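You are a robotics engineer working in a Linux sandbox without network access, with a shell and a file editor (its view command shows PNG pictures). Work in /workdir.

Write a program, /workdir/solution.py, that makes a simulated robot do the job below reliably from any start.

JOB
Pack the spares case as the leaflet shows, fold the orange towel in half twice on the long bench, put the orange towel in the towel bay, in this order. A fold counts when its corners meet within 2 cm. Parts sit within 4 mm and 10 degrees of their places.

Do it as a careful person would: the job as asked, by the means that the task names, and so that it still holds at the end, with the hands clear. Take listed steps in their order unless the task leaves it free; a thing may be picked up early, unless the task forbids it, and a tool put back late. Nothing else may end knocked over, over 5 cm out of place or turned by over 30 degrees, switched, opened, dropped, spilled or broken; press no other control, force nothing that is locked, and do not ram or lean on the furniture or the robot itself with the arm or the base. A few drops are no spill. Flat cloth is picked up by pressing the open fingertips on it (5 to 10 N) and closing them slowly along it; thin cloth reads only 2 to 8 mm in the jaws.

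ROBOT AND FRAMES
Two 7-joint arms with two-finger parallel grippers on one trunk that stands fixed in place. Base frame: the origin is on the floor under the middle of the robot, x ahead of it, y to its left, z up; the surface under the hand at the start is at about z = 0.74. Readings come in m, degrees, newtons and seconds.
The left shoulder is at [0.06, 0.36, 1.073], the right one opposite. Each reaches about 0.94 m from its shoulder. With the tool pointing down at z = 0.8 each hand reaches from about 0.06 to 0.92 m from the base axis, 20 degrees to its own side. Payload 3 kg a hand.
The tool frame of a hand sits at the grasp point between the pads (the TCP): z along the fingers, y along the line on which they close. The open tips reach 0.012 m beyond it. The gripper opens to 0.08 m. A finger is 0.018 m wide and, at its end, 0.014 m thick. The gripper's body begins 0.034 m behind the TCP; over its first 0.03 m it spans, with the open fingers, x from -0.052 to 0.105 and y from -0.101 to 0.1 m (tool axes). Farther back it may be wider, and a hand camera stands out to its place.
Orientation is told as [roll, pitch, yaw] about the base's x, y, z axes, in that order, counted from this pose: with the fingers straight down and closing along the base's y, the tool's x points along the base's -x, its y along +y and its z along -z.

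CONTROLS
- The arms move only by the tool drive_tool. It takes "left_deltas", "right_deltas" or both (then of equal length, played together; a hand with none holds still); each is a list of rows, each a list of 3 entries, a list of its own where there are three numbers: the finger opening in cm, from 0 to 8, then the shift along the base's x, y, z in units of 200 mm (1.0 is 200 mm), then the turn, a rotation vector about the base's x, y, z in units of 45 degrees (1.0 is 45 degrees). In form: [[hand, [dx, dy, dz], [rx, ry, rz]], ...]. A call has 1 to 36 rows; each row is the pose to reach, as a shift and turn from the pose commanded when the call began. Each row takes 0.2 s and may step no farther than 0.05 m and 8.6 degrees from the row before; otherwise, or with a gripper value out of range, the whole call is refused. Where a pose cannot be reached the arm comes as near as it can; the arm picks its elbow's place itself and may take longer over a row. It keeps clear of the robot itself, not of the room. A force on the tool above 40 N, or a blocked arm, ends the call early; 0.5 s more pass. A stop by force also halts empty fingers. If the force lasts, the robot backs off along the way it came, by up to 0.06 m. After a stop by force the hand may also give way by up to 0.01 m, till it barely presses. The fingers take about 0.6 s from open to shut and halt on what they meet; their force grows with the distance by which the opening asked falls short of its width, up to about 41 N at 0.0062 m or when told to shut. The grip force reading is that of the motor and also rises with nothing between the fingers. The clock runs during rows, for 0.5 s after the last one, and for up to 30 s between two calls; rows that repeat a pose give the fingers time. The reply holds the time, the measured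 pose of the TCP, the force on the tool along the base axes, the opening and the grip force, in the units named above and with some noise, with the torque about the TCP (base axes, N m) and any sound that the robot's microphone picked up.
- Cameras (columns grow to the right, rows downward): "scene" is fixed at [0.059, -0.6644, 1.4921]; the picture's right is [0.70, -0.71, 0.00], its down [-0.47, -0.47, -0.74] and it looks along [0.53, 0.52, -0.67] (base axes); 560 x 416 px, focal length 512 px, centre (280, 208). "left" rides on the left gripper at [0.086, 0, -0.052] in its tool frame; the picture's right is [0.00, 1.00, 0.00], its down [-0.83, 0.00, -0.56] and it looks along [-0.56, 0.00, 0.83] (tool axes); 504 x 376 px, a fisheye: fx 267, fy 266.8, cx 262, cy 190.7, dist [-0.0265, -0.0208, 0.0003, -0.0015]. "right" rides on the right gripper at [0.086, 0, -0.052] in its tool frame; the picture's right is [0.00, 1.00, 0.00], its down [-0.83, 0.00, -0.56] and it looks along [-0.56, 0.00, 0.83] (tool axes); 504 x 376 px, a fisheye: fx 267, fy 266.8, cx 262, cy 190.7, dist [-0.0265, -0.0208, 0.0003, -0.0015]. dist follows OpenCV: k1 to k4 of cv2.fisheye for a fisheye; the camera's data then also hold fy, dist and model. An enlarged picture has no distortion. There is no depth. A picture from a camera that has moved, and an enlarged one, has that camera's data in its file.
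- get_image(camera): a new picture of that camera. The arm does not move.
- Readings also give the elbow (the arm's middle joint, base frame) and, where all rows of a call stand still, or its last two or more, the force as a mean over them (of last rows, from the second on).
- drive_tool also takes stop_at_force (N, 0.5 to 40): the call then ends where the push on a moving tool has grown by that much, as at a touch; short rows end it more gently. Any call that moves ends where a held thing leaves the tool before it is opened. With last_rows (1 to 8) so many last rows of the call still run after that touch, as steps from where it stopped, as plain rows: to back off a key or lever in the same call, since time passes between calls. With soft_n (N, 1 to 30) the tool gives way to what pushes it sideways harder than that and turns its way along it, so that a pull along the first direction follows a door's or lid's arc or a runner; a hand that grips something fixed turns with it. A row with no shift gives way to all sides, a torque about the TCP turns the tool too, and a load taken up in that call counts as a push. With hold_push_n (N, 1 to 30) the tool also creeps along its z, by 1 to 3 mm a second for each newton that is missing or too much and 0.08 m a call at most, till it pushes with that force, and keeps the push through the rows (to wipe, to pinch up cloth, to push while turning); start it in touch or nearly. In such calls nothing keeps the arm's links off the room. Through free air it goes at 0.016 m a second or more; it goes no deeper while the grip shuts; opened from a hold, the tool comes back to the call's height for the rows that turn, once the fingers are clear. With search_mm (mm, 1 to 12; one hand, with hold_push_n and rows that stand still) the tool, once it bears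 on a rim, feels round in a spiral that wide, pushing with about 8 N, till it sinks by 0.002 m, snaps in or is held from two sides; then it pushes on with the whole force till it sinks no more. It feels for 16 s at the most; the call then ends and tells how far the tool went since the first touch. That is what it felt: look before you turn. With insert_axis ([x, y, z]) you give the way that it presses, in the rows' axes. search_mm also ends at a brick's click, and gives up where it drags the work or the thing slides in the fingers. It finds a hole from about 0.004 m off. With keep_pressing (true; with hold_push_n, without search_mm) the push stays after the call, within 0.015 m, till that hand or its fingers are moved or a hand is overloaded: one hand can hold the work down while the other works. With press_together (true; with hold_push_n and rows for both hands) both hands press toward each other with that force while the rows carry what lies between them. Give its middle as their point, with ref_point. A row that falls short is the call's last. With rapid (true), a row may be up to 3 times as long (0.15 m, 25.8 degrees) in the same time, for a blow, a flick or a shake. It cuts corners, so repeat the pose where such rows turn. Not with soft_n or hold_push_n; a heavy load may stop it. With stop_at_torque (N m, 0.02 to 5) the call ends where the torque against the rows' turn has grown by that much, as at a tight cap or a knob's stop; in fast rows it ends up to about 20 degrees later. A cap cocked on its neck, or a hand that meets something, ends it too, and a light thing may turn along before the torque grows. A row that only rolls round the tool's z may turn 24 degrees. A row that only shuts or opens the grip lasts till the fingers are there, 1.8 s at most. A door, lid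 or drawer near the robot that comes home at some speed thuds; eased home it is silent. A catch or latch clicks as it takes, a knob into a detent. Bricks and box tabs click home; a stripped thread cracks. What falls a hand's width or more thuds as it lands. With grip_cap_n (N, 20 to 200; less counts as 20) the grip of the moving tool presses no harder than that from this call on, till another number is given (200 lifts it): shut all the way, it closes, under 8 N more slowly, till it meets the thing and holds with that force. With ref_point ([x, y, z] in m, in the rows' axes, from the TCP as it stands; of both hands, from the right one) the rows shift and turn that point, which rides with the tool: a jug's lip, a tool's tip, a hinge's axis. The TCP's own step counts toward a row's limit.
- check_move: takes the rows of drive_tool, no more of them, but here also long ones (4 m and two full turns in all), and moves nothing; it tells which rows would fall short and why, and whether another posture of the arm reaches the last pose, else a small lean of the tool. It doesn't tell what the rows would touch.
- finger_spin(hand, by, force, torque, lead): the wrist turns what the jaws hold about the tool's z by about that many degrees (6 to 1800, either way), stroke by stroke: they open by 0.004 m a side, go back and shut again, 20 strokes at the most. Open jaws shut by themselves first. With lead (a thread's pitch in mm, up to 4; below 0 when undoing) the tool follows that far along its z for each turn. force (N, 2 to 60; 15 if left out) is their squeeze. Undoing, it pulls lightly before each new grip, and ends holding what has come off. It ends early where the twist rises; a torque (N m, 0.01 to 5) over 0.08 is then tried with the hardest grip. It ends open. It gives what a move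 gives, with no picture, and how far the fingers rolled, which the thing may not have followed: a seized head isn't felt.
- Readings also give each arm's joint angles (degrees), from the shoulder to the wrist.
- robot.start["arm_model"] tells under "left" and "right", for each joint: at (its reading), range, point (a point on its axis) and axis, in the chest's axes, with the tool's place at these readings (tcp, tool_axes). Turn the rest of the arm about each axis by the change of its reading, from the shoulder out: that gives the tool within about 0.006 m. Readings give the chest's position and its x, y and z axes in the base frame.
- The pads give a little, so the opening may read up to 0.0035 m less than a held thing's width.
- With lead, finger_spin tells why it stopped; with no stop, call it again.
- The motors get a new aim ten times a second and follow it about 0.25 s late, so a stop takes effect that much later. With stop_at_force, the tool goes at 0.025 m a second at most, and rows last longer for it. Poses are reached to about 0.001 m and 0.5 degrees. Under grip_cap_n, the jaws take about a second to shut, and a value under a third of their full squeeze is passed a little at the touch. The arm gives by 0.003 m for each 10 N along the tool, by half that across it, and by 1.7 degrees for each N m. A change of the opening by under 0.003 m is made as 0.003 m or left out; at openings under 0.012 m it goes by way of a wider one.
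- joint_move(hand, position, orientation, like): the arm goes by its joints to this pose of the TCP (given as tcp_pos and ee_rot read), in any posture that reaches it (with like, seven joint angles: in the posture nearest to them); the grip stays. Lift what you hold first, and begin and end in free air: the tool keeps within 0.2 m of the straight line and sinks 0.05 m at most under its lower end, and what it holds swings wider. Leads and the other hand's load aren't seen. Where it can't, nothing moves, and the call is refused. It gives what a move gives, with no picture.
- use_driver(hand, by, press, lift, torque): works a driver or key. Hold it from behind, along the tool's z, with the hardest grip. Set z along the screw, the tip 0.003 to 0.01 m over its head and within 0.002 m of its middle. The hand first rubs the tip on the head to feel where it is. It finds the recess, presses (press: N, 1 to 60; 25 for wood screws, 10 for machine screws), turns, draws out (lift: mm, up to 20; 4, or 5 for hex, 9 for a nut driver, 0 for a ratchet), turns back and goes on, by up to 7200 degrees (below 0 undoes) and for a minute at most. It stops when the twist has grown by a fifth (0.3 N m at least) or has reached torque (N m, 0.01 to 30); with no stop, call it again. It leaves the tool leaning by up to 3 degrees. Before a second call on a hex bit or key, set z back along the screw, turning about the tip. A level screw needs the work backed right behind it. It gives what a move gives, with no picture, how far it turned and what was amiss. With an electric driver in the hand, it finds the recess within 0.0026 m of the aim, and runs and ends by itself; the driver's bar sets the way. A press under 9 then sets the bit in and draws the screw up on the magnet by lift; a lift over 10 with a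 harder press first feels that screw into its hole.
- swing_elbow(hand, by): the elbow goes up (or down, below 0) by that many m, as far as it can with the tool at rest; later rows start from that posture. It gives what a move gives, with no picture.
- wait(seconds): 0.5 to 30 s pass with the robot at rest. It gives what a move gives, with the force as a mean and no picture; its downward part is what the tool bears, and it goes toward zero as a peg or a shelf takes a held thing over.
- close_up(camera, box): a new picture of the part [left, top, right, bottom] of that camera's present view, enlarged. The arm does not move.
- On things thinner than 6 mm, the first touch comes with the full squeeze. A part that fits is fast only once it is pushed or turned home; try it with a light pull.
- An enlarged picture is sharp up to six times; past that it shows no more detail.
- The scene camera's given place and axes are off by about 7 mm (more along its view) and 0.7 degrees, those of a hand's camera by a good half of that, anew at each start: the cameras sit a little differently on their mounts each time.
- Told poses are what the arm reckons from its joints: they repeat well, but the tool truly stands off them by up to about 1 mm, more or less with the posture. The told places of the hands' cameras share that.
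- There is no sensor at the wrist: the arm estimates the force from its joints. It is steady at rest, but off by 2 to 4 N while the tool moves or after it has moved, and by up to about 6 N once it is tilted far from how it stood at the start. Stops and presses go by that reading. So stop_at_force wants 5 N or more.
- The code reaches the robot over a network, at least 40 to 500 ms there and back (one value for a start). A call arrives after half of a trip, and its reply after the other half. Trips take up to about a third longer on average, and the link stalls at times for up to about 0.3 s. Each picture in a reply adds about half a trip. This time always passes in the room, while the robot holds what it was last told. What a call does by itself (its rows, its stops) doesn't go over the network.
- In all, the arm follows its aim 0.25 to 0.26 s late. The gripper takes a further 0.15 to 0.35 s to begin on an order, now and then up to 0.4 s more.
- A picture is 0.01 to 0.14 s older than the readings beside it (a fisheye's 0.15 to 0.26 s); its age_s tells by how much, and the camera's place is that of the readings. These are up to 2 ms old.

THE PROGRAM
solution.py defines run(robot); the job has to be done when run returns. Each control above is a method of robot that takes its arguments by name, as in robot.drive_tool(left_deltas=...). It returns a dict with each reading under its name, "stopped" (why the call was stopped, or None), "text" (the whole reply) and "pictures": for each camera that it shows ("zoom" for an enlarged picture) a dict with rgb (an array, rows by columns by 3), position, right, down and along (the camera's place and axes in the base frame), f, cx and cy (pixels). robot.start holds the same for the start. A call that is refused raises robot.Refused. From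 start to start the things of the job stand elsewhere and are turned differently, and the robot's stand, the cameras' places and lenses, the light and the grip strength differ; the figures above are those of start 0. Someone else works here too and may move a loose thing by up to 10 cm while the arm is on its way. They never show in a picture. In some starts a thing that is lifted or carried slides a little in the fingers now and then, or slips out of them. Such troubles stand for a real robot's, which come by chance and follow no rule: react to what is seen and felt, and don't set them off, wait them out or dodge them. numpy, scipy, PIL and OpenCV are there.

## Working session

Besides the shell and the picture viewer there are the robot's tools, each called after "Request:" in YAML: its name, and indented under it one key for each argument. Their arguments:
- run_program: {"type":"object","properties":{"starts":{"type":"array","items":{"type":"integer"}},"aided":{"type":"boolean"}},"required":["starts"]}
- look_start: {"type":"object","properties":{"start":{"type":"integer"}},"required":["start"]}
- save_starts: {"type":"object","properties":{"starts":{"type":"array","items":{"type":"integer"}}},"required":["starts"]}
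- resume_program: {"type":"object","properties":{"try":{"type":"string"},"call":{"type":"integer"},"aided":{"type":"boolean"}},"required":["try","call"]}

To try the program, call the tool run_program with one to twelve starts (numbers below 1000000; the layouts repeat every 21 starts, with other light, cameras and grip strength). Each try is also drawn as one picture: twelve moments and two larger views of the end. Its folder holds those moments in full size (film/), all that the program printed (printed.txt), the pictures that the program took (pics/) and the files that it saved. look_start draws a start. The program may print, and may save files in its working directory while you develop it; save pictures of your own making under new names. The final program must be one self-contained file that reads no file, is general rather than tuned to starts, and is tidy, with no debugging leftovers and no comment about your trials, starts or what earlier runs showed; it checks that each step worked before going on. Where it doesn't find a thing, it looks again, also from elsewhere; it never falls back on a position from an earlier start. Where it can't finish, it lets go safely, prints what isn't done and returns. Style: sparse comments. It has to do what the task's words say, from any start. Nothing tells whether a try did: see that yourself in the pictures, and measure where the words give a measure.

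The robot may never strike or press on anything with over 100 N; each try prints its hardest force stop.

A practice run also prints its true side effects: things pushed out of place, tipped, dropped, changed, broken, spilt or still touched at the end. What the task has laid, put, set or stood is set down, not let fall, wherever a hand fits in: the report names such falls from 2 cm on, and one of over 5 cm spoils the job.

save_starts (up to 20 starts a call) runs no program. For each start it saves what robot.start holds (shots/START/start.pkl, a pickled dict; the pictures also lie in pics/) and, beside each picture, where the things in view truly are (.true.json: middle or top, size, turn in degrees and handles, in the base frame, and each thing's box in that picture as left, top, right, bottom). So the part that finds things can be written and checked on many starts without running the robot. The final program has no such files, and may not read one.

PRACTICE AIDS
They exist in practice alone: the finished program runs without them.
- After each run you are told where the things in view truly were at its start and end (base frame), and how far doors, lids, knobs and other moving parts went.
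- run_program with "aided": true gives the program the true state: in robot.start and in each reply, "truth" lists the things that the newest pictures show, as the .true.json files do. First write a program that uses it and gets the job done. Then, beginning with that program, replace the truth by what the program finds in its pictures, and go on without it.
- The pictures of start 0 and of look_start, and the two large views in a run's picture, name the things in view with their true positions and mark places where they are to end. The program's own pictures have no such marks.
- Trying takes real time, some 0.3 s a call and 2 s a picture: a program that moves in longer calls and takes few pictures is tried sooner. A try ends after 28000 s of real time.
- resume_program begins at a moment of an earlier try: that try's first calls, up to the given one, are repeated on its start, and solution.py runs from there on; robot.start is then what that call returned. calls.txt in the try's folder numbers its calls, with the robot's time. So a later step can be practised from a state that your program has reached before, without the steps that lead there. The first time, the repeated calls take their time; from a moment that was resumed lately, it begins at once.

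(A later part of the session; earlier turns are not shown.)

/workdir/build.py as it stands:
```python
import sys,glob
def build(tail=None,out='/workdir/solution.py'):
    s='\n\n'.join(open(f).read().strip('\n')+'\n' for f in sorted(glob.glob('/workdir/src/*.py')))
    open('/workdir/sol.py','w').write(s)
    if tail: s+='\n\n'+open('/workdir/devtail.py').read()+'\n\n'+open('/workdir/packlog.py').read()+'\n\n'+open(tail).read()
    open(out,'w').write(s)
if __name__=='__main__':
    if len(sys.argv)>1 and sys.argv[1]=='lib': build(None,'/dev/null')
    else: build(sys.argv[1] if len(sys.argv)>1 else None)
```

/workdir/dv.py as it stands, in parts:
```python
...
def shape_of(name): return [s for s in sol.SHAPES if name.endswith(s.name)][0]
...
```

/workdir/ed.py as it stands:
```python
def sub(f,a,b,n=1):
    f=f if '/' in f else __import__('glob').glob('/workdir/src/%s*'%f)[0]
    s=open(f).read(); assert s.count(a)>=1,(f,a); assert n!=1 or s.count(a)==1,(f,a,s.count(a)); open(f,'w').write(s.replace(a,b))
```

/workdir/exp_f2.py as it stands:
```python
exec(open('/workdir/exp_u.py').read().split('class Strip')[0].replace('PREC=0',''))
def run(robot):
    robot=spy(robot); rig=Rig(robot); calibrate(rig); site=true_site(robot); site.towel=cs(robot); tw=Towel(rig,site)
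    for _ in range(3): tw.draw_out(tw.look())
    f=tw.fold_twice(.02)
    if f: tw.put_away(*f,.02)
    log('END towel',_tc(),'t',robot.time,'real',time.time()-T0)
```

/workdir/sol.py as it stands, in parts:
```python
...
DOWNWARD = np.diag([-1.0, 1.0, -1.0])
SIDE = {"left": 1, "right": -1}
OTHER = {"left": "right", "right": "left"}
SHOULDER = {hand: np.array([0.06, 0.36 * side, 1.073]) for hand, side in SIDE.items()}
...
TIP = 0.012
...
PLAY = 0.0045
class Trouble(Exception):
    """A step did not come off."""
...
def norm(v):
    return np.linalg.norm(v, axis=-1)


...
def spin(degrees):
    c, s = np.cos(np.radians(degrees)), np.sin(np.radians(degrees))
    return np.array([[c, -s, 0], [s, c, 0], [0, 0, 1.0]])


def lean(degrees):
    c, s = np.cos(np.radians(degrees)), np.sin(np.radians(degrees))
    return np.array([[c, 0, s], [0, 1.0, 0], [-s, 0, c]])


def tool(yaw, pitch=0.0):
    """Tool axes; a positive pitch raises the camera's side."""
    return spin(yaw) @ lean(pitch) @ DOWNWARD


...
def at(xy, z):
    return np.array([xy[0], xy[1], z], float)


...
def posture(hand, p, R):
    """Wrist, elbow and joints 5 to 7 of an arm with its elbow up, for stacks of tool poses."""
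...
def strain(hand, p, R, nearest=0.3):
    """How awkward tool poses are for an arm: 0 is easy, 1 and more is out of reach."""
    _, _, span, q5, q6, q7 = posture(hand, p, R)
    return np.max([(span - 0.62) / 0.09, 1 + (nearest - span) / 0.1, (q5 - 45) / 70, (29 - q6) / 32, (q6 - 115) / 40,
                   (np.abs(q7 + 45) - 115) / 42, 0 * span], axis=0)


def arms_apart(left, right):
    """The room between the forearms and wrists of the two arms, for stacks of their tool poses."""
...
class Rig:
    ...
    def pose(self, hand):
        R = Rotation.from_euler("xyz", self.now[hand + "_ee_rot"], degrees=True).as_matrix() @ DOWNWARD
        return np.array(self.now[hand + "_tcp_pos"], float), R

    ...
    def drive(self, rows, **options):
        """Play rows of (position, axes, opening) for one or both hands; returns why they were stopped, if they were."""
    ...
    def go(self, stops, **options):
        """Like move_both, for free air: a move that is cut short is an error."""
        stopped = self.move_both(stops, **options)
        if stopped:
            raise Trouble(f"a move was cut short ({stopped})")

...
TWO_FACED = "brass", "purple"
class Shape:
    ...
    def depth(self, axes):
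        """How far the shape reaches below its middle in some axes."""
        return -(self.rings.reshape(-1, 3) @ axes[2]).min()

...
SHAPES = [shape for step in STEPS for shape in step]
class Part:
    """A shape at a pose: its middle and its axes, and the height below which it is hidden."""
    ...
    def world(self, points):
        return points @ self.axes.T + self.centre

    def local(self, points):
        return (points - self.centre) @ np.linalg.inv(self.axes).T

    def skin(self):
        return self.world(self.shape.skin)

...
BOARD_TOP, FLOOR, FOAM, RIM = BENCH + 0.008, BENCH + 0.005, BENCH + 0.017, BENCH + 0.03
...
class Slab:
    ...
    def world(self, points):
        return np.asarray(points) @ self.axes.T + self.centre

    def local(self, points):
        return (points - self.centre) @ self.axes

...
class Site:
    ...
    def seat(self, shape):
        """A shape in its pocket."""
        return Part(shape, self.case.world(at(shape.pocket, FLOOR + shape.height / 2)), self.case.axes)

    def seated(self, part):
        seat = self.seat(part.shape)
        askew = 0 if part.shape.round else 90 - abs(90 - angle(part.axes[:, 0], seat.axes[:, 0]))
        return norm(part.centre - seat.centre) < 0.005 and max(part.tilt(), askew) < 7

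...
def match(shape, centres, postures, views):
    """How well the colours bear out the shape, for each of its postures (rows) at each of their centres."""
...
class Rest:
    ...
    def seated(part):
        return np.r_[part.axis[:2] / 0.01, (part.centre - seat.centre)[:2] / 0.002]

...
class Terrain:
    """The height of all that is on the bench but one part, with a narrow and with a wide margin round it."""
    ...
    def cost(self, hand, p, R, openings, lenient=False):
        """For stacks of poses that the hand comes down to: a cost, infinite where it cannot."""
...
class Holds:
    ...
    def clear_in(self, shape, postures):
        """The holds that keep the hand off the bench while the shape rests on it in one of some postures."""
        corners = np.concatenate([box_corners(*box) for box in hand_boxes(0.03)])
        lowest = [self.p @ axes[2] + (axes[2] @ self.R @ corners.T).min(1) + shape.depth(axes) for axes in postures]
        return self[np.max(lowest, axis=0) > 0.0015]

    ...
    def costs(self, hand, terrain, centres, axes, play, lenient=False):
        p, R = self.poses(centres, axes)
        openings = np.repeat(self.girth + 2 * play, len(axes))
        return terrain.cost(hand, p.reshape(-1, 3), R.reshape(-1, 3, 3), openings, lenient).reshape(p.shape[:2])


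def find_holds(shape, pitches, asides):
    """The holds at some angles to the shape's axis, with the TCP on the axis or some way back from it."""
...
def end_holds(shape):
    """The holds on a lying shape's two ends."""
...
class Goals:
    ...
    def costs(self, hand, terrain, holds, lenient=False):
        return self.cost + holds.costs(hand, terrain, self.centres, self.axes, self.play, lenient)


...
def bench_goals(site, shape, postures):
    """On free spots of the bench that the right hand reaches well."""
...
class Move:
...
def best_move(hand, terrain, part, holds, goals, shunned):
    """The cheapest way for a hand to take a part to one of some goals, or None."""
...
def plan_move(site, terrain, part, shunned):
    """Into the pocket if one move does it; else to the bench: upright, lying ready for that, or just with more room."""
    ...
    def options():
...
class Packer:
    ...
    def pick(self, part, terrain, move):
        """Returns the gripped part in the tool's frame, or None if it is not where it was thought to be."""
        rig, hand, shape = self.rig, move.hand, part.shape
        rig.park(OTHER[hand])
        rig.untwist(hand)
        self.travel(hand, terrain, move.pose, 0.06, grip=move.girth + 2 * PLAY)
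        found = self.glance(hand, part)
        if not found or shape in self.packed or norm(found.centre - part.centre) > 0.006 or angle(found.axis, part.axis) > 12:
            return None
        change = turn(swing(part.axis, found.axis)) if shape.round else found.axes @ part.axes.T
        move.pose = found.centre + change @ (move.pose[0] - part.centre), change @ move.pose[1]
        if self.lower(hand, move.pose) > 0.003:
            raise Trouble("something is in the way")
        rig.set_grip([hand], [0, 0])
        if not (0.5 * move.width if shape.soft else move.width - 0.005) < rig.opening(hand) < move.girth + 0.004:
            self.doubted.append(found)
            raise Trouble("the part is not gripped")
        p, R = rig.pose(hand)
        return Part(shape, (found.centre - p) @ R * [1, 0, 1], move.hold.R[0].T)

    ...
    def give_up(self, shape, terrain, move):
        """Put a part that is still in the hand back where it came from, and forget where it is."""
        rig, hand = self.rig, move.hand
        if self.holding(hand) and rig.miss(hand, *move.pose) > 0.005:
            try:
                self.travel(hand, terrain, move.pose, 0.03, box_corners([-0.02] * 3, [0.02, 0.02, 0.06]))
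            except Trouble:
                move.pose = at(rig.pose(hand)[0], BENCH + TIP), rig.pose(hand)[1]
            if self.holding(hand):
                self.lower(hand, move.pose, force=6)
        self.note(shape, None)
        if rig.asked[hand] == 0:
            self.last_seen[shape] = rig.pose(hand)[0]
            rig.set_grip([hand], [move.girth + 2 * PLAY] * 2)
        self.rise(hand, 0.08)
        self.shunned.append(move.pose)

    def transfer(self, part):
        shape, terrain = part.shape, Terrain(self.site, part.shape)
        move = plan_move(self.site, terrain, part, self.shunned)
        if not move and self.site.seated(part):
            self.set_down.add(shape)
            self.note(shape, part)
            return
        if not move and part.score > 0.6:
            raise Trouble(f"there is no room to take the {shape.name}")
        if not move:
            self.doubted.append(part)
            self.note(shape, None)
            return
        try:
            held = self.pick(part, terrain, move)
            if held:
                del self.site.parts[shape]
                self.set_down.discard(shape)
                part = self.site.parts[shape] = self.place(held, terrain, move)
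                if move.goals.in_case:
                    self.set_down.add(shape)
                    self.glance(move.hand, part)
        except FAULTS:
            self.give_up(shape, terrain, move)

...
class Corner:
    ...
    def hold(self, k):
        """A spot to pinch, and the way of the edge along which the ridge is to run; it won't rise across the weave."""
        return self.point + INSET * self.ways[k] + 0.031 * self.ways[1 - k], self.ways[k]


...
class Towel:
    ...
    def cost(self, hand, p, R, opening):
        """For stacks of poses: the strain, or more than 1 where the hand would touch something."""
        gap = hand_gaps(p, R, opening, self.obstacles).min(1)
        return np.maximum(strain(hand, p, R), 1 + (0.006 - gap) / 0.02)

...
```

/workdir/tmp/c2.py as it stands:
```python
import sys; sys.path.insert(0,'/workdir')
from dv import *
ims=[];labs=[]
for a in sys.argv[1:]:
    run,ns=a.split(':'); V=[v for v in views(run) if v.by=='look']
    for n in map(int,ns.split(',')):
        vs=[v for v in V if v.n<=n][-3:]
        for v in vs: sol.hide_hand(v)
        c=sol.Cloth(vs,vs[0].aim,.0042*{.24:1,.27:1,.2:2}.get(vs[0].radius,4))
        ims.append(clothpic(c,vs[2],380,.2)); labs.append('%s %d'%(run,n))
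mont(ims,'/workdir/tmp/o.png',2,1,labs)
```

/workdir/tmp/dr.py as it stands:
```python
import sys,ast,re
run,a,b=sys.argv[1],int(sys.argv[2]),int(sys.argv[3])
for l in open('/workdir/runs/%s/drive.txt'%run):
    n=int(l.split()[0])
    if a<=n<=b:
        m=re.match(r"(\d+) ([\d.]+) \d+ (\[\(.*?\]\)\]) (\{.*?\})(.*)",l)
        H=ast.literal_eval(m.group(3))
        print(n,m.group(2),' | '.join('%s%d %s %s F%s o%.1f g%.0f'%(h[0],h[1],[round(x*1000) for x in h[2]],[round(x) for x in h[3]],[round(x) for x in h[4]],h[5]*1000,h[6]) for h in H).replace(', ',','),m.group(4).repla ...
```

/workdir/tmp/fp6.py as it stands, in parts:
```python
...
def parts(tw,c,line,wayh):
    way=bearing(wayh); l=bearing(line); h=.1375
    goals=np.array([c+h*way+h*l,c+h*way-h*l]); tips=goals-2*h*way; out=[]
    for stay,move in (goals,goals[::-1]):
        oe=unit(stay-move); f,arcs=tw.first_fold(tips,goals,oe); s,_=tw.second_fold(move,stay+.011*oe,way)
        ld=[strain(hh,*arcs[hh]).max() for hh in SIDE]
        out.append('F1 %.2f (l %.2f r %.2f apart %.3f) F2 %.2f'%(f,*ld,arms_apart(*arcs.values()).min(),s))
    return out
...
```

```bash
cd /workdir && awk -F'[][]' '$2>=60 && $2<=150' runs/099_start3/log.txt | grep -v unwind | cut -c1-200; python3 tmp/dr.py 099_start3 78 100 | cut -c1-170
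```

```text
[65]   find line spool None
[71]   find line spool None
[78]   find line spool line spool c[0.327  0.269  0.7531] tilt 0.1 sc 0.58 con 0.58 m 0.00 odds 0.00 sup 0.80 | err [ 2.  -1.   0.1] ttilt 0
[78] PLAN t=147 line spool right cost 0.59 hold [ 0.  0. 32.] pitch 0 w 41.0 case [0.327 0.269 0.772] [ 0.456 -0.296  0.785]
[81]   confirm line spool c[0.3271 0.2694 0.753 ] tilt 0.1 sc -0.33 con -0.10 m -0.58 odds 0.00 sup 0.13 | err [ -8.9 -28.6   0. ] ttilt 0
[81]   find line spool line spool c[0.3349 0.2989 0.7531] tilt 0.2 sc 1.12 con 0.76 m 0.89 odds 0.00 sup 0.94 | err [-1.1  0.9  0.1] ttilt 0
[81]   not picked 50.2
[81] PLAN t=157 line spool right cost 0.59 hold [ 0.  0. 32.] pitch 0 w 41.0 case [0.335 0.299 0.772] [ 0.456 -0.296  0.785]
[83]   confirm line spool c[0.3344 0.2982 0.7533] tilt 0.4 sc 1.18 con 0.81 m 0.94 odds 0.00 sup 0.96 | err [-1.6  0.2  0.3] ttilt 0
[85]   picked 39.6
[89]   held line spool c[ 0.4564 -0.295   0.7775] tilt 0.3 sup 0.00 | err [-0.6 -0.   0.5] ttilt 0 shift(tool) [ 0.4  0.5 -0.7] swing 0.5 con 0.78
[90]   case sup 0.68 shift [1.2 0.2] -0.03 [-0.8 -0.8]
[93]   placed line spool c[ 0.4575 -0.2957  0.758 ] tilt 0.0 sup 0.00 | err [-0.5 -0.7  0. ] ttilt 0
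[94]   confirm line spool c[ 0.4576 -0.2955  0.7583] tilt 0.4 sc 0.95 con 0.78 m 0.55 odds -0.05 sup 0.94 | err [-0.4 -0.5  0.3] ttilt 0
[94] PACKED line spool t=180
[94] PLAN t=180 seal pot right cost 0.27 hold [ 0.  0. 40.] pitch 24 w 30.8 case [0.437 0.353 0.789] [ 0.508 -0.263  0.785]
[97]   confirm seal pot c[0.4352 0.3532 0.7679] tilt 0.3 sc 1.06 con 0.77 m 0.73 odds 0.00 sup 0.96 | err [-1.8 -0.8 -0.1] ttilt 0
[99]   picked 30.0
[101] TROUBLE in place : a move was cut short (stopped in row 36 (right hand): the held thing left the tool; the commanded pose is now the measured one)
[103] SEARCH seal pot
[109]   find seal pot seal pot c[ 0.5565 -0.2315  0.7673] tilt 112.3 sc 1.09 con 0.90 m 0.91 odds -0.15 sup 0.94 | err [-0.5 -0.5  0.3] ttilt 111
[109] PLAN none seal pot c[ 0.5565 -0.2315  0.7673] tilt 112.3 sc 1.09 con 0.90 m 0.91 odds -0.15 sup 0.94 | err [-0.5 -0.5  0.3] ttilt 111
[109] TROUBLE in pack : there is no room to take the seal pot
[110] PLAN t=221 grease pot right cost 1.05 hold [ 0.  0. 36.] pitch 35 w 38.8 case [0.382 0.385 0.781] [ 0.559 -0.228  0.789]
[112]   confirm grease pot c[0.3805 0.3776 0.7614] tilt 19.6 sc 0.98 con 0.77 m 0.67 odds -0.06 sup 0.98 | err [-1.5 -0.4  0.4] ttilt 19
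[114]   picked 38.0
[118]   lower left 22.8 [-1.3, 0.7, -1.7] stopped in row 4 (right hand): the force on the tool changed by as muc
[119]   held grease pot c[ 0.5567 -0.2302  0.8036] tilt 8.5 sup 0.00 | err [-0.3 -0.2  1.6] ttilt 15 shift(tool) [ 4.4 -0.1  0.8] swing 8.6 con 0.59
[120]   case sup 0.32 shift [-1.   0.5] -0.06 [-1.9 -0.3]
[122]   lower left 32.8 [-0.3, 0.7, -2.8] stopped in row 4 (right hand): the force on the tool changed by as muc
[123]   FEEL left 29.2 [-0.2  3.7 29.2] [0.8, 3.1, 1.9] None ['the right tool went since the first touch: [-0.0009, 0.0027, -0.0028]']
[125]   lower left 19.9 [0.9, 1.2, 1.0] stopped in row 4 (right hand): the force on the tool changed by as muc
[126]   held grease pot c[ 0.5561 -0.2307  0.8008] tilt 10.7 sup 0.00 | err [-0.9 -0.7  1.8] ttilt 22 shift(tool) [4.5 0.1 0.1] swing 10.6 con 0.55
[127]   case sup 0.39 shift [-0.9 -0.9] 0.01 [-0.8  0.8]
[129]   lower left 30.6 [0.5, 2.1, -1.2] stopped in row 4 (right hand): the force on the tool changed by as muc
[130]   FEEL left 23.8 [-0.9 -3.5 23.8] [0.8, 4.2, 3.1] None ['the right tool went since the first touch: [-0.0016, -0.0039, -0.0066]']
[132]   lower left 9.5 [0.6, 2.3, -0.5] stopped in row 5 (right hand): the force on the tool changed by as muc
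[133]   held grease pot c[ 0.554  -0.231   0.7879] tilt 10.7 sup 0.00 | err [-3.  -2.  -1.1] ttilt 31 shift(tool) [4.4 0.4 1.9] swing 10.9 con 0.37
[134]   case sup 0.00 shift [0. 0.] -0.00 [10.3 13.8]
[134] TROUBLE in place : the case may have moved
[137]   lower left 25.3 [0.9, 0.6, -1.0] stopped in row 29 (right hand): the force on the tool changed by as mu
[145]   case sup 0.59 shift [ 0.4 -1.1] -0.54 [-2.   0.2]
[145] SEARCH grease pot
79 152.5 l15 [400,630,1050] [-1,0,0] F[1,-1,-1] o79.9 g0 {}   
80 157.3 r21 [327,268,838] [0,0,120] F[-1,1,0] o50.2 g0 {}   
82 160.1 r5 [335,300,837] [0,0,90] F[0,0,-2] o50.2 g0 {}   
84 164.4 r17 [334,297,772] [0,0,90] F[0,1,-3] o50.2 g0 {stop_at_force: 8}   
85 166.3 r2 [334,298,772] [0,0,90] F[0,2,-3] o39.6 g34 {}   
86 167.5 r3 [335,298,827] [0,0,90] F[-1,0,-2] o39.6 g34 {}   
87 171.2 r15 [456,-296,857] [0,0,94] F[0,0,-1] o39.6 g34 {}   
88 175.0 r16 [457,-295,796] [0,0,94] F[0,2,-1] o39.6 g34 {stop_at_force: 8}   
91 177.2 r6 [458,-297,784] [0,0,94] F[0,2,0] o39.6 g34 {stop_at_force: 6}   
92 178.4 r2 [458,-296,784] [0,0,94] F[1,2,-1] o46.9 g0 {}   
93 179.8 r4 [458,-297,849] [0,0,94] F[1,0,-1] o46.9 g0 {}   
95 181.4 r3 [458,-296,860] [0,0,94] F[-1,1,-1] o46.9 g0 {}   
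96 185.4 r17 [436,353,861] [0,24,-150] F[1,1,-1] o39.6 g0 {}   
98 190.1 r19 [435,353,789] [0,24,-150] F[0,0,-2] o39.6 g0 {stop_at_force: 8}   
99 191.5 r2 [435,352,788] [0,24,-150] F[0,0,-2] o30.0 g34 {}   
100 192.9 r4 [436,353,886] [0,24,-150] F[-1,0,-2] o30.0 g34 {}   
```

```bash
cd /workdir && cat src/50_planning.py
```

```text
# ---------------------------------------------------------------- planning how to move a part

def hand_skin():
    """Points on the shut gripper, and the way each of them goes as it opens."""
    points, ways = [], []
    for k, (low, high) in enumerate(hand_boxes(0)):
        spacing = 0.006 if k < 4 else 0.011 if k in (4, 6, 7, 8) else 0.02
        grid = np.array(list(itertools.product(*[np.linspace(a, b, int((b - a) / spacing) + 2) for a, b in zip(low, high)])))
        grid = grid[(grid == high).any(1) | (grid == low)[:, :2].any(1)]
        points.append(grid)
        ways.append(np.tile([0, 0.5 * np.sign(low[1] + high[1]) * (k < 4), 0], (len(grid), 1)))
    return np.float32(np.concatenate(points)), np.float32(np.concatenate(ways))


class Terrain:
    """The height of all that is on the bench but one part, with a narrow and with a wide margin round it."""
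    CELL, CORNER, SIZE = 0.001, np.array([0.0, -1.0]), (1800, 1300)
    SKIN, WAYS = hand_skin()

    def __init__(self, site, without):
        height = np.full(self.SIZE, BENCH, np.float32)

        def paint(points):
            cells = np.int32((points[:, :2] - self.CORNER) / self.CELL)
            cv2.fillConvexPoly(height, cv2.convexHull(cells), float(points[:, 2].max()))

        paint(site.board.corners(BOARD_TOP))
        paint(site.case.corners(RIM))
        paint(site.case.world(box_corners([-0.094, -0.171, FOAM], [0.094, -0.011, FOAM])))
        paint(site.case.world(box_corners([-0.093, -0.006, FLOOR], [0.093, 0.171, FLOOR])))
        pieces = [part.world(shape.rings[i:i + 2].reshape(-1, 3)) for shape, part in site.parts.items()
                  if shape is not without for i in range(len(shape.materials))]
        part = site.parts[without]
        if len(site.towel):
            on_top = norm((site.towel - part.centre)[:, :2]).min() < 0.03
            pieces.append(site.towel * [1, 1, 0] + (part.bottom() - 0.008 if on_top else BENCH + 0.06) * UP)
        if site.leaflet:
            pieces += [site.leaflet.world(box_corners([-0.225, -0.11 + 0.134 * t, 0], [0.225, 0.11, BENCH + 0.03 + 0.265 * t]))
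                       for t in np.linspace(0, 1, 10)]
        for piece in sorted(pieces, key=lambda piece: piece[:, 2].max()):
            paint(piece)
        self.heights = np.dstack([cv2.dilate(height, cv2.getStructuringElement(cv2.MORPH_ELLIPSE, (size, size)))
                                  for size in (3, 11)])

    def headroom(self, points):
        cells = np.int32((points[..., :2] - np.float32(self.CORNER)) / self.CELL)
        under = self.heights[cells[..., 1].clip(0, self.SIZE[0] - 1), cells[..., 0].clip(0, self.SIZE[1] - 1)]
        return (points[..., 2:] - under).min(-2)

    def clearance(self, p, R, openings):
        """For stacks of poses: how far the hand could sink, with the narrow and with the wide margin."""
        points = self.SKIN + np.float32(openings).reshape(-1, 1, 1) * self.WAYS
        return self.headroom(points @ np.float32(R).transpose(0, 2, 1) + np.float32(p)[:, None])

    def cost(self, hand, p, R, openings, lenient=False):
        """For stacks of poses that the hand comes down to: a cost, infinite where it cannot."""
        load = np.maximum(strain(hand, p, R, 0.202), strain(hand, p * [1, 1, 0] + SAFE * UP, R, 0.202))
        cost = np.where((load < 0.85 + 0.1 * lenient) & (R[:, 2, 2] < -0.3), np.maximum(load - 0.45, 0) ** 2 * 3, np.inf)
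        for chunk in np.array_split(np.nonzero(cost < np.inf)[0], len(p) // 500 + 1):
            narrow, wide = self.clearance(p[chunk], R[chunk], openings[chunk]).T
            cost[chunk] += np.where(narrow > 0.0015 - 0.003 * lenient, 0.3 * ramp(wide, 0.003, 0)
                                    + 0.25 * ramp(narrow, 0.006, 0.0015) + ramp(narrow, 0.0015, -0.0015), np.inf)
        return cost


class Holds:
    """Ways to hold a shape: poses of the tool in its frame, the widths there and all over, and a cost for each."""

    def __init__(self, p, R, width, girth, cost):
        self.p, self.R, self.width, self.girth, self.cost = p, R, width, girth, cost

    def __getitem__(self, which):
        return Holds(self.p[which], self.R[which], self.width[which], self.girth[which], self.cost[which])

    def clear_in(self, shape, postures):
        """The holds that keep the hand off the bench while the shape rests on it in one of some postures."""
        corners = np.concatenate([box_corners(*box) for box in hand_boxes(0.03)])
        lowest = [self.p @ axes[2] + (axes[2] @ self.R @ corners.T).min(1) + shape.depth(axes) for axes in postures]
        return self[np.max(lowest, axis=0) > 0.0015]

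    def poses(self, centres, axes):
        """The tool's poses for each hold (rows) with the part in each of some poses."""
        return centres + np.einsum("mij,nj->nmi", axes, self.p), axes @ self.R[:, None]

    def costs(self, hand, terrain, centres, axes, play, lenient=False):
        p, R = self.poses(centres, axes)
        openings = np.repeat(self.girth + 2 * play, len(axes))
        return terrain.cost(hand, p.reshape(-1, 3), R.reshape(-1, 3, 3), openings, lenient).reshape(p.shape[:2])


def find_holds(shape, pitches, asides):
    """The holds at some angles to the shape's axis, with the TCP on the axis or some way back from it."""
    yaw, pitch, level, aside = np.array(list(itertools.product(
        [0] if shape.round else [0, 90], pitches, np.arange(0.008, shape.height + 0.009, 0.002) - shape.height / 2, asides))).T
    R = np.array([tool(*angles) for angles in zip(yaw, pitch)])
    p = level[:, None] * UP - aside[:, None] * unit(R[..., 2] * [1, 1, 0])
    widths = 2 * (shape.widths[0] + shape.widths[1] * (yaw[:, None] > 0))
    girth = widths.max(1)
    x, _, z = np.moveaxis((shape.levels[:, None] * UP - p[:, None]) @ R, -1, 0)
    depth = np.min([0.009 - np.abs(x), TIP - z, z + 0.008], axis=0)
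    width = (widths * (depth > -0.001)).max(1)
    touch = ramp(depth, 0.0005, 0.005) * (widths > width[:, None] - (0.009 if shape.soft else 0.0012))
    grip = np.minimum(touch.sum(1) * shape.height / len(shape.levels), 0.009)
    lever = np.abs(touch @ shape.levels) / (touch.sum(1) + 1e-6) * np.abs(np.sin(np.radians(pitch)))
    clear = hand_gaps(p, R, 0.08, shape.skin)[:, 4:].min(1) > 0.005
    grip = grip * clear * (width > 0.008) * (width > (0.9 if shape.soft else 0.5) * girth)
    slant = np.abs(pitch) * (np.abs(pitches).min() == 0)
    cost = 0.6 * (1 - grip / grip.max()) + 4 * lever + 8 * aside + 0.008 * slant + 0.3 * (yaw > 0)
    holds = Holds(p, R, width, girth, cost + 0.3 * (width < 0.75 * widths.max(1)))
    return holds[grip > (0.5 if shape.soft else 0.25) * grip.max()]


def end_holds(shape):
    """The holds on a lying shape's two ends."""
    downs = [[1.0, 0, 0]] if shape.round else [[0, 1.0, 0], [0, -1.0, 0]]
    options = list(itertools.product(downs, (UP, -UP), (0, 0.004, 0.008), (0, -0.004, 0.004)))
    R = np.array([np.c_[np.cross(across, down), across, down] for down, across, _, _ in options])
    p = np.array([axes @ [aside, 0, -back] for axes, (_, _, back, aside) in zip(R, options)])
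    width = np.full(len(p), shape.height)
    return Holds(p, R, width, width, 30 * norm(p))


def turns(shape):
    """The turns about its axis that leave a shape as it is."""
    return np.array([spin(yaw) for yaw in range(0, 360, 15 if shape.round else 180)])


def levelled(part):
    """The part with its y axis level, if it is round."""
    if not part.shape.round:
        return part.axes
    y = unit(np.cross(UP, part.axis)) if 3 < part.tilt() < 177 else unit(np.cross(part.axis, [1, 0, 0]))
    return np.c_[np.cross(y, part.axis), y, part.axis]


class Goals:
    """Poses in which a part may be let go, with a cost for each."""

    def __init__(self, centres, axes, cost, in_case):
        self.centres, self.axes = np.repeat(centres, len(axes), axis=0), np.tile(axes, (len(centres), 1, 1))
        self.cost, self.in_case, self.play = np.repeat(cost, len(axes)), in_case, 0.003 if in_case else 0.007

    def costs(self, hand, terrain, holds, lenient=False):
        return self.cost + holds.costs(hand, terrain, self.centres, self.axes, self.play, lenient)


def pocket_goals(site, shape):
    """In the pocket, or a little short of its floor where the fingers have no room."""
    seat, short = site.seat(shape), np.array([0, 0.003, 0.006, 0.008])
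    return Goals(seat.centre + short[:, None] * UP, seat.axes @ turns(shape), 30 * short, True)


def bench_goals(site, shape, postures):
    """On free spots of the bench that the right hand reaches well."""
    spots = site.spots(0.02)
    others = np.concatenate([site.towel] + [part.skin() for other, part in site.parts.items() if other is not shape])
    room = np.minimum(site.room(spots), norm(spots[:, None, :2] - others[::3, :2]).min(1))
    load = strain("right", spots + 0.04 * UP, np.tile(tool(45), (len(spots), 1, 1)))
    cost = 8 * np.maximum(0.075 - room, 0) + np.maximum(load - 0.4, 0) + 0.2 * norm(spots - at(site.board.centre, BENCH))
    chosen = []
    for i in np.argsort(cost):
        if room[i] > 0.035 and len(chosen) < 8 and all(norm(spots[i] - spots[k]) > 0.06 for k in chosen):
            chosen.append(i)
    axes = np.array([spin(yaw) @ R for yaw in range(0, 360, 20) for R in postures])
    return Goals(spots[chosen] + shape.depth(axes[0]) * UP, axes, cost[chosen], False)


class Move:
    """A hand, its hold on a part, its pose at the pick, and where the part is to go."""

    def __init__(self, cost, hand, hold, pose, goals, goal):
        self.cost, self.hand, self.hold, self.pose, self.goals, self.goal = cost, hand, hold, pose, goals, goal
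        self.width, self.girth = hold.width[0], hold.girth[0]


def best_move(hand, terrain, part, holds, goals, shunned):
    """The cheapest way for a hand to take a part to one of some goals, or None."""
    axes = levelled(part) @ turns(part.shape)
    p, R = holds.poses(part.centre, axes)
    picks = holds.cost[:, None] + holds.costs(hand, terrain, part.centre, axes, PLAY) + 0.4 * np.abs(R[..., 2, 1])
    for other in shunned:
        picks += 0.5 * (norm(p - other[0]) < 0.008) * (norm(R - other[1]).max(-1) < 0.4)
    best = None
    for i in np.argsort(picks.min(1))[:60]:
        if not picks[i].min() + goals.cost.min() < (best.cost if best else np.inf):
            break
        q, S = (stack[0] for stack in holds[[i]].poses(goals.centres, goals.axes))
        total = (picks[i][:, None] + goals.costs(hand, terrain, holds[[i]])
                 + 0.0005 * angle(R[i, :, None, :, 0], S[:, :, 0]))
        j, k = np.unravel_index(total.argmin(), total.shape)
        if total[j, k] < (best.cost if best else np.inf):
            best = Move(total[j, k], hand, holds[[i]], (p[i, j], R[i, j]), goals, (q[k], S[k]))
    return best


def plan_move(site, terrain, part, shunned):
    """Into the pocket if one move does it; else to the bench: upright, lying ready for that, or just with more room."""
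    shape, tilt = part.shape, part.tilt()
    standing, inverted = [np.eye(3)], [lean(180)]
    lying = [lean(side) @ spin(0 if shape.round else 90) for side in (90, -90)]

    def holds_for(postures, pitches, asides):
        return find_holds(shape, pitches, asides).clear_in(shape, postures)

    def staged(postures, next_holds):
        goals, ready = bench_goals(site, shape, postures), next_holds.clear_in(shape, postures)
        ready = ready[np.argsort(ready.cost)[:16]]
        goals.cost += np.min([ready.costs(hand, terrain, goals.centres, goals.axes, PLAY) for hand in SIDE], axis=(0, 1))
        return goals

    def options():
        if tilt < 50:
            yield 0, ["right"], holds_for(standing, (0, 12, -12, 24, -24, 35), [0]), pocket_goals(site, shape)
            yield 1, SIDE, holds_for(standing, (0, 15, -15, 30, -30, 45), [0]), bench_goals(site, shape, standing)
            return
        righting = holds_for(standing, (55, 62, 70, -35, -40), np.arange(0, 0.0115, 0.0016))
        if tilt < 125:
            yield 0, SIDE, righting, bench_goals(site, shape, standing)
        pitches = (90, -90, 75, -75, 105, -105) if tilt < 125 else (145, 140, -125, -120)
        laying, goals = holds_for(lying, pitches, np.arange(0, 0.009, 0.002)), staged(lying, righting)
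        yield 1.5, SIDE, laying, goals
        yield 2, SIDE, end_holds(shape), goals
        if tilt > 125:
            yield 3, SIDE, holds_for(inverted, (180, 165, -165, 150, -150), [0]), staged(inverted, laying)

    best, least = None, np.inf
    for penalty, hands, holds, goals in options():
        for move in filter(None, [best_move(hand, terrain, part, holds, goals, shunned) for hand in hands]):
            if move.cost + penalty < least:
                best, least = move, move.cost + penalty
        if least < 1.25:
            break
    return best
```

```bash
cd /workdir && grep -n "meet" -B3 runs/099_start9/log.txt | cut -c1-220 | head -30; cat tmp/p1.py; grep -h "meet" runs/0[5-9]*/drive.txt | wc -l
```

```text
114-[223]   confirm valve stopper c[ 0.6635 -0.2678  0.7601] tilt 0.1 sc 0.39 con 0.36 m 0.19 odds -0.05 sup 0.77 | err [0.5 0.2 0.1] ttilt 0
115-[223] PACKED valve stopper t=508
116-[223] PLAN t=508 inflator nipple right cost 0.94 hold [-10.   0.  28.] pitch -40 w 15.4 bench [0.313 0.324 0.757] [0.425 0.132 0.768]
117:[224]   SHORT go [('right', 'row 15: the arm would meet the other arm; short by 0.013 m and 2.0 degrees')]
118-[224] TROUBLE in pick : a move was cut short (out of reach)
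119:[225]   SHORT move [('right', 'row 1: the arm would meet the other arm; short by 0.012 m and 0.0 degrees')]
120-[225] SEARCH inflator nipple
121:[226]   SHORT park [('right', 'row 1: the arm would meet the other arm; short by 0.03 m and 0.0 degrees')]
122:[227]   SHORT move [('right', 'row 1: the arm would meet the other arm; short by 0.03 m and 0.0 degrees')]
123-[234]   find inflator nipple inflator nipple c[0.3206 0.3235 0.7475] tilt 90.5 sc 0.67 con 0.50 m 0.55 odds -0.05 sup 0.62 | err [ 1.6 -1.5 -0.5] ttilt 90
124-[234] PLAN t=531 inflator nipple right cost 1.16 hold [-10.   0.  38.] pitch -40 w 8.8 bench [0.304 0.323 0.757] [0.425 0.132 0.778]
125:[236]   SHORT go [('right', 'row 22: the arm would meet the other arm; short by 0.006 m and 1.0 degrees')]
126-[236] TROUBLE in pick : a move was cut short (out of reach)
127:[237]   SHORT move [('right', 'row 1: the arm would meet the other arm; short by 0.011 m and 0.0 degrees')]
128-[237] SEARCH inflator nipple
129:[238]   SHORT park [('right', 'row 1: the arm would meet the other arm; short by 0.041 m and 0.0 degrees')]
130:[239]   SHORT move [('right', 'row 1: the arm would meet the other arm; short by 0.041 m and 0.0 degrees')]
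131-[241]   unwind right True [ 38 -51 -66 138 -47  76  -2] -> [-37 -18  -1 142   0  57 -38] 3.1s
132-[247]   find inflator nipple inflator nipple c[0.3209 0.3234 0.7476] tilt 89.8 sc 0.70 con 0.53 m 0.54 odds -0.05 sup 0.63 | err [ 1.9 -1.6 -0.4] ttilt 90
133-[247] PLAN t=564 inflator nipple right cost 1.24 hold [10.  0. 42.] pitch 70 w 8.8 bench [0.3   0.323 0.757] [0.473 0.146 0.782]
134:[249]   SHORT go [('right', 'row 21: the arm would meet the other arm; short by 0.007 m and 0.0 degrees')]
import sys; sys.path.insert(0,'/workdir')
from dv import *
from sol import *
import time
F=pickle.load(open('tmp/found.pkl','rb')); S=pickle.load(open('tmp/sites.pkl','rb')); tot=0; N=0
for s in ([int(a) for a in sys.argv[1:]] or LAYOUTS):
    site=S[s][1]; site.parts={sh:Part(sh,*F[s][sh.name]) for sh in SHAPES}; line=[]; t=time.time()
    for sh in SHAPES:
        w=sh.name.split()[-1][:4] if sh.key!='orange' else 'seal'; w+=':'
        for k in range(4):
            part=site.parts[sh]
            if sh.key=='blue' and part.tilt()>90: part=Part(sh,part.centre,part.axes@lean(180))
            m=plan_move(site,Terrain(site,sh),part,[]); N+=1
            if not m: w+='NONE(%.0f)<<<'%part.tilt(); site.parts[sh]=site.seat(sh); break
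            new=part.carried(m.pose,m.goal); site.parts[sh]=new; done=site.case.distance(new.centre)<0
            phi=angle(m.hold.R[0][:,2],-UP)*np.sign(m.hold.R[0][2,0])
            w+='%s%+.0f/%.2f'%(m.hand[0].upper(),phi,m.cost%1 if 0 else m.cost)+('d%d'%round((new.bottom()-FLOOR)*1000) if done and new.bottom()>FLOOR+.001 else '')+('' if done else '>')
            if len(sys.argv)>1: print(sh.name,m.hand,np.round(m.hold.p[0]*1000+[0,0,sh.height*500]),np.round(m.pose[0],3),round(yaw_and_tilt(m.pose[1])[0]),np.round(m.goal[0],3),round(yaw_and_tilt(m.goal[1])[0]), round(wrap(yaw_and_tilt(m.goal[1])[0]-site.case.yaw)))
            if done: site.parts[sh]=site.seat(sh); break
        line.append(w)
    print(s,' '.join(line),'%.1fs'%(time.time()-t))
print(N)
31
```

```bash
cd /workdir && cat > tmp/m1.py <<'EOF'
import sys; sys.path.insert(0,'/workdir')
from sol import *
import glob,re,ast
out=[]
for f in sorted(glob.glob('runs/0[5-9]*/drive.txt')):
    for l in open(f):
        m=re.match(r"(\d+) ([\d.]+) \d+ (\[\(.*?\]\)\]) (\{.*?\})(.*)",l)
        if not m: continue
        H=ast.literal_eval(m.group(3))
        if len(H)>1: continue
        h=H[0]; p=np.array(h[2]); hand='left' if h[0]=='l' else 'right'
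        if p[2]<.92 and p[1]*-SIDE[hand]>.15:
            R=Rotation.from_euler('xyz',h[3],degrees=True).as_matrix()@DOWNWARD
            park=(np.array([.4,-.63*SIDE[hand],1.05]),tool(0))
            a=arms_apart(*([park,(p,R)][::-SIDE[hand]]))
            out.append((round(float(a),3),f[5:17],m.group(1),hand,np.round(posture(hand,p,R)[0],2).tolist(),'MEET' if 'meet' in l else ''))
out.sort(); last=None
for o in out[:70]:
    if (o[1],o[-1],round(o[0],2))!=last: print(o)
    last=(o[1],o[-1],round(o[0],2))
print([o[0] for o in out if o[-1]])
EOF
python3 tmp/m1.py
```

```text
(0.172, '099_start9/d', '260', 'right', [0.29, 0.24, 1.04], '')
(0.174, '093_start20/', '161', 'left', [0.27, -0.28, 1.01], '')
(0.175, '099_start3/d', '115', 'right', [0.32, 0.25, 1.03], '')
(0.181, '099_start3/d', '100', 'right', [0.35, 0.23, 1.05], '')
(0.185, '082_start4/d', '34', 'right', [0.3, 0.24, 1.03], '')
(0.185, '099_start3/d', '111', 'right', [0.32, 0.25, 1.02], '')
(0.185, '099_start9/d', '211', 'right', [0.3, 0.24, 1.01], '')
(0.187, '082_start4/d', '38', 'right', [0.3, 0.24, 1.03], '')
(0.188, '099_start9/d', '249', 'right', [0.24, 0.19, 1.05], 'MEET')
(0.189, '056_start12/', '245', 'right', [0.13, 0.1, 1.11], '')
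(0.193, '099_start3/d', '82', 'right', [0.3, 0.22, 1.04], '')
(0.195, '099_start3/d', '96', 'right', [0.35, 0.23, 1.03], '')
(0.196, '082_start15/', '198', 'right', [0.36, 0.22, 1.08], '')
(0.197, '085_start15/', '227', 'right', [0.36, 0.22, 1.08], '')
(0.202, '099_start3/d', '86', 'right', [0.3, 0.22, 1.03], '')
(0.207, '082_start15/', '194', 'right', [0.36, 0.22, 1.05], '')
(0.208, '085_start15/', '223', 'right', [0.36, 0.22, 1.05], '')
(0.208, '099_start9/d', '264', 'right', [0.29, 0.24, 0.99], '')
(0.213, '099_start3/d', '38', 'right', [0.28, 0.18, 1.03], '')
(0.214, '082_start4/d', '209', 'right', [0.37, 0.21, 1.06], '')
(0.216, '085_start14/', '64', 'right', [0.31, 0.16, 1.08], '')
(0.216, '099_start9/d', '202', 'right', [0.35, 0.22, 1.01], '')
(0.219, '099_start13/', '47', 'right', [0.39, 0.22, 1.06], '')
(0.22, '082_start4/d', '242', 'right', [0.32, 0.17, 1.07], '')
(0.224, '059_start10/', '152', 'left', [0.31, -0.17, 1.05], '')
(0.225, '099_start13/', '51', 'right', [0.39, 0.22, 1.04], '')
(0.226, '085_start14/', '60', 'right', [0.31, 0.17, 1.06], '')
(0.229, '099_start3/d', '113', 'right', [0.32, 0.25, 0.95], '')
(0.231, '082_start4/d', '238', 'right', [0.32, 0.17, 1.05], '')
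(0.231, '093_start0/d', '236', 'right', [0.34, 0.17, 1.07], '')
(0.231, '099_start9/d', '262', 'right', [0.29, 0.24, 0.96], '')
(0.239, '093_start0/d', '232', 'right', [0.34, 0.17, 1.06], '')
(0.239, '099_start3/d', '84', 'right', [0.3, 0.22, 0.98], '')
(0.239, '099_start9/d', '51', 'right', [0.34, 0.18, 1.04], '')
(0.243, '082_start15/', '181', 'right', [0.3, 0.15, 1.05], '')
(0.243, '085_start15/', '210', 'right', [0.3, 0.15, 1.05], '')
(0.243, '099_start3/d', '98', 'right', [0.36, 0.23, 0.96], '')
(0.243, '099_start9/d', '224', 'right', [0.23, 0.2, 1.02], 'MEET')
(0.244, '082_start15/', '185', 'right', [0.3, 0.15, 1.04], '')
(0.244, '085_start15/', '214', 'right', [0.29, 0.15, 1.04], '')
(0.244, '099_start3/d', '99', 'right', [0.36, 0.23, 0.96], '')
(0.246, '082_start15/', '196', 'right', [0.36, 0.22, 0.99], '')
(0.246, '085_start15/', '225', 'right', [0.36, 0.22, 0.99], '')
(0.247, '093_start20/', '509', 'left', [0.33, -0.13, 1.11], '')
(0.249, '082_start4/d', '211', 'right', [0.37, 0.21, 1.0], '')
(0.25, '059_start10/', '137', 'left', [0.32, -0.15, 1.05], '')
[0.188, 0.243, 0.243, 0.243, 0.243, 0.252, 0.252, 0.252, 0.253]
```

```bash
cd /workdir && python3 - <<'EOF'
from ed import sub
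sub('00','''    _, _, span, q5, q6, q7 = posture(hand, p, R)
    return np.max([(span - 0.62) / 0.09, 1 + (nearest - span) / 0.1, (q5 - 45) / 70, (29 - q6) / 32, (q6 - 115) / 40,
                   (np.abs(q7 + 45) - 115) / 42, 0 * span], axis=0)''','''    wrist, _, span, q5, q6, q7 = posture(hand, p, R)
    return np.max([(span - 0.62) / 0.09, 1 + (nearest - span) / 0.1, (q5 - 45) / 70, (29 - q6) / 32, (q6 - 115) / 40,
                   (np.abs(q7 + 45) - 115) / 42, 6 - norm(wrist - SHOULDER[OTHER[hand]]) / 0.05, 0 * span], axis=0)''')
sub('50','''def find_holds(shape, pitches, asides):
    """The holds at some angles to the shape's axis, with the TCP on the axis or some way back from it."""''','''def find_holds(shape, pitches, asides, short=0.0):
    """The holds at some angles to the shape's axis, with the TCP on the axis or some way back from it.

    The fingertips may fall a little short of the axis.
    """''')
sub('50','0.009 - np.abs(x), TIP - z, z + 0.008','0.009 - np.abs(x), TIP + short - z, z + 0.008')
sub('50','''def best_move(hand, terrain, part, holds, goals, shunned):''','''def best_move(hand, terrain, part, holds, goals, shunned, lenient):''')
sub('50','''    picks = holds.cost[:, None] + holds.costs(hand, terrain, part.centre, axes, PLAY) + 0.4 * np.abs(R[..., 2, 1])
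''','''    play = 0.0025 if lenient else PLAY
    picks = holds.cost[:, None] + holds.costs(hand, terrain, part.centre, axes, play, lenient) + 0.4 * np.abs(R[..., 2, 1])
''')
sub('50','(p[i, j], R[i, j]), goals, (q[k], S[k]))','(p[i, j], R[i, j]), play, goals, (q[k], S[k]))')
sub('50','''    """A hand, its hold on a part, its pose at the pick, and where the part is to go."""

    def __init__(self, cost, hand, hold, pose, goals, goal):
        self.cost, self.hand, self.hold, self.pose, self.goals, self.goal = cost, hand, hold, pose, goals, goal
        self.width, self.girth = hold.width[0], hold.girth[0]''','''    """A hand, its hold on a part, its pose and the jaws' play at the pick, and where the part is to go."""

    def __init__(self, cost, hand, hold, pose, play, goals, goal):
        self.cost, self.hand, self.hold, self.pose, self.goals, self.goal = cost, hand, hold, pose, goals, goal
        self.width, self.girth, self.opening = hold.width[0], hold.girth[0], hold.girth[0] + 2 * play''')
sub('55','0.06, grip=move.girth + 2 * PLAY)','0.06, grip=move.opening)')
sub('55','[move.girth + 2 * PLAY] * 2','[move.opening] * 2')
sub('50','''    best, least = None, np.inf
    for penalty, hands, holds, goals in options():
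        for move in filter(None, [best_move(hand, terrain, part, holds, goals, shunned) for hand in hands]):
            if move.cost + penalty < least:
                best, least = move, move.cost + penalty
        if least < 1.25:
            break
    return best''','''    def last_resorts():
        """A part that has fallen into a corner is taken by as much of it as the fingertips reach."""
        pitches = np.outer([1, -1], tilt + np.array([0, -15, 15, -30, 30])).ravel()
        holds = find_holds(shape, pitches, np.arange(0, 0.0165, 0.002), 0.4 * shape.radius)
        postures = standing if tilt < 40 else lying if tilt < 140 else inverted
        yield 0, SIDE, holds.clear_in(shape, postures), bench_goals(site, shape, postures)
        if 40 <= tilt < 140:
            yield 0.5, SIDE, end_holds(shape), bench_goals(site, shape, lying)

    def choose(choices, lenient):
        best, least = None, np.inf
        for penalty, hands, holds, goals in choices:
            for move in filter(None, [best_move(hand, terrain, part, holds, goals, shunned, lenient) for hand in hands]):
                if move.cost + penalty < least:
                    best, least = move, move.cost + penalty
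            if least < 1.25:
                break
        return best

    return choose(options(), False) or (None if site.seated(part) else choose(last_resorts(), True))''')
sub('55','''            part = self.site.parts[shape]
            if shape.key in TWO_FACED''','''            part, seat = self.site.parts[shape], self.site.seat(shape)
            for other in self.site.parts.values():
                if other is not part and norm((other.skin() - seat.centre)[:, :2]).min() < shape.radius:
                    raise Trouble(f"the {other.shape.name} lies over the pocket of the {shape.name}")
            if shape.key in TWO_FACED''')
EOF
python3 build.py lib; grep -n "def seated" -A8 src/30_site.py; grep -n "def skin\|self.radius\|self.skin" src/20_shapes.py
cat > tmp/p3.py <<'EOF'
import sys; sys.path.insert(0,'/workdir')
from dv import *
from sol import *
import time
F=pickle.load(open('tmp/found.pkl','rb')); S=pickle.load(open('tmp/sites.pkl','rb'))
site=S[3][1]; site.parts={sh:Part(sh,*F[3][sh.name]) for sh in SHAPES}
f=open('runs/099_start3/parts.pkl','rb'); L=[]
while True:
    try: L.append(pickle.load(f))
    except EOFError: break
k=[l for l in L if l[1]=='seal pot' and l[0]=='find' and l[2][1]<0][0]; sh=shape_of('seal pot'); part=site.parts[sh]=Part(sh,k[2],k[3]); site.parts[SHAPES[0]]=site.seat(SHAPES[0])
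def show(part):
    t=time.time(); m=plan_move(site,Terrain(site,part.shape),part,[])
    return '%.1fs '%(time.time()-t)+('NONE' if not m else '%s c%.1f z%+.0f w%.0f play%.1f'%(m.hand[0],m.cost,(m.pose[0][2]-part.centre[2])*1000,m.width*1000,(m.opening-m.girth)*500))
print(site.case.local(part.centre),show(part))
rng=np.random.default_rng(0)
for sh in SHAPES:
    keep=site.parts[sh]; out=[]
    for k in range(4):
        ax=spin(rng.uniform(0,360))@lean(90)@spin(0 if sh.round else 90); p=Part(sh,np.zeros(3),ax)
        for _ in range(50):
            xy=site.case.world([rng.uniform(-.09,.09),rng.uniform(-.17,-.01),0]); p=Part(sh,at(xy,FOAM+sh.depth(ax)),ax); loc=site.case.local(p.skin())
            if np.abs(loc[:,0]).max()<.094 and loc[:,1].min()>-.171 and loc[:,1].max()<-.011: break
        site.parts[sh]=p; out.append(show(p))
    site.parts[sh]=keep; print(sh.name,out)
EOF
python3 tmp/p3.py
```

```text
44:    def seated(self, part):
45-        seat = self.seat(part.shape)
46-        askew = 0 if part.shape.round else 90 - abs(90 - angle(part.axes[:, 0], seat.axes[:, 0]))
47-        return norm(part.centre - seat.centre) < 0.005 and max(part.tilt(), askew) < 7
48-
49-    def leaflet_face(self):
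50-        return self.leaflet.world([[x, -0.095 + 0.134 * t, BENCH + 0.265 * t]
51-                                   for x in np.linspace(-0.21, 0.21, 22) for t in np.linspace(0, 1, 16)])
52-
18:        self.radius = (self.r + self.stretch).max()
26:        self.skin = np.concatenate([self.level_ring(z) for z in np.linspace(-0.5, 0.5, int(self.height / 0.006) + 2)
95:        spacing = np.sqrt(self.radius * (self.height + self.radius)) / 6.5
167:    def skin(self):
[-0.05894427 -0.03900259  0.76729549] 2.6s l c0.3 z+15 w31 play2.5
line spool ['0.2s r c1.1 z+8 w41 play4.5', '0.4s r c0.6 z+2 w41 play4.5', '0.4s r c0.4 z+2 w41 play4.5', '0.3s l c0.4 z+3 w41 play4.5']
seal pot ['1.8s l c0.2 z+6 w31 play4.5', '0.4s l c1.2 z+9 w31 play4.5', '0.5s l c0.2 z+6 w31 play4.5', '0.8s r c0.2 z+6 w31 play4.5']
grease pot ['0.6s l c0.1 z+2 w39 play4.5', '0.2s r c0.6 z+6 w39 play4.5', '0.3s l c1.2 z+8 w39 play4.5', '0.4s l c0.7 z+8 w39 play4.5']
mouthpiece ['0.6s l c0.8 z+8 w39 play4.5', '0.6s r c0.4 z+8 w39 play4.5', '0.3s l c0.9 z+6 w50 play4.5', '0.1s r c0.9 z+6 w50 play4.5']
marker beacon ['0.4s r c0.7 z+8 w23 play4.5', '0.4s l c0.3 z+8 w23 play4.5', '0.5s l c1.0 z+6 w20 play4.5', '2.8s r c1.5 z+14 w22 play2.5']
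defog bottle ['0.6s r c0.2 z+6 w28 play4.5', '0.6s l c0.3 z+6 w28 play4.5', '0.4s l c0.9 z+6 w17 play4.5', '0.6s r c0.9 z+6 w17 play4.5']
valve insert ['1.2s r c1.7 z+14 w22 play2.5', '0.2s r c1.1 z+8 w22 play4.5', '1.3s l c0.2 z+8 w22 play4.5', '0.2s r c1.0 z+8 w22 play4.5']
valve stopper ['0.8s l c0.3 z+4 w30 play4.5', '0.9s r c0.7 z+8 w29 play4.5', '1.8s NONE', '1.3s l c0.2 z+6 w29 play4.5']
inflator nipple ['0.3s r c1.0 z+10 w15 play4.5', '1.5s r c1.4 z+12 w15 play2.5', '0.4s r c1.1 z+10 w15 play4.5', '0.3s r c1.2 z+10 w9 play4.5']
torch battery ['0.8s l c0.4 z+8 w18 play4.5', '3.0s r c0.6 z+12 w18 play2.5', '1.1s l c0.5 z+8 w18 play4.5', '0.9s l c0.4 z+8 w18 play4.5']
```

```bash
cd /workdir && sed -i '/for _ in range(3): tw.draw_out/d' exp_f2.py && python3 build.py exp_f2.py
```

```text
(no output)
```

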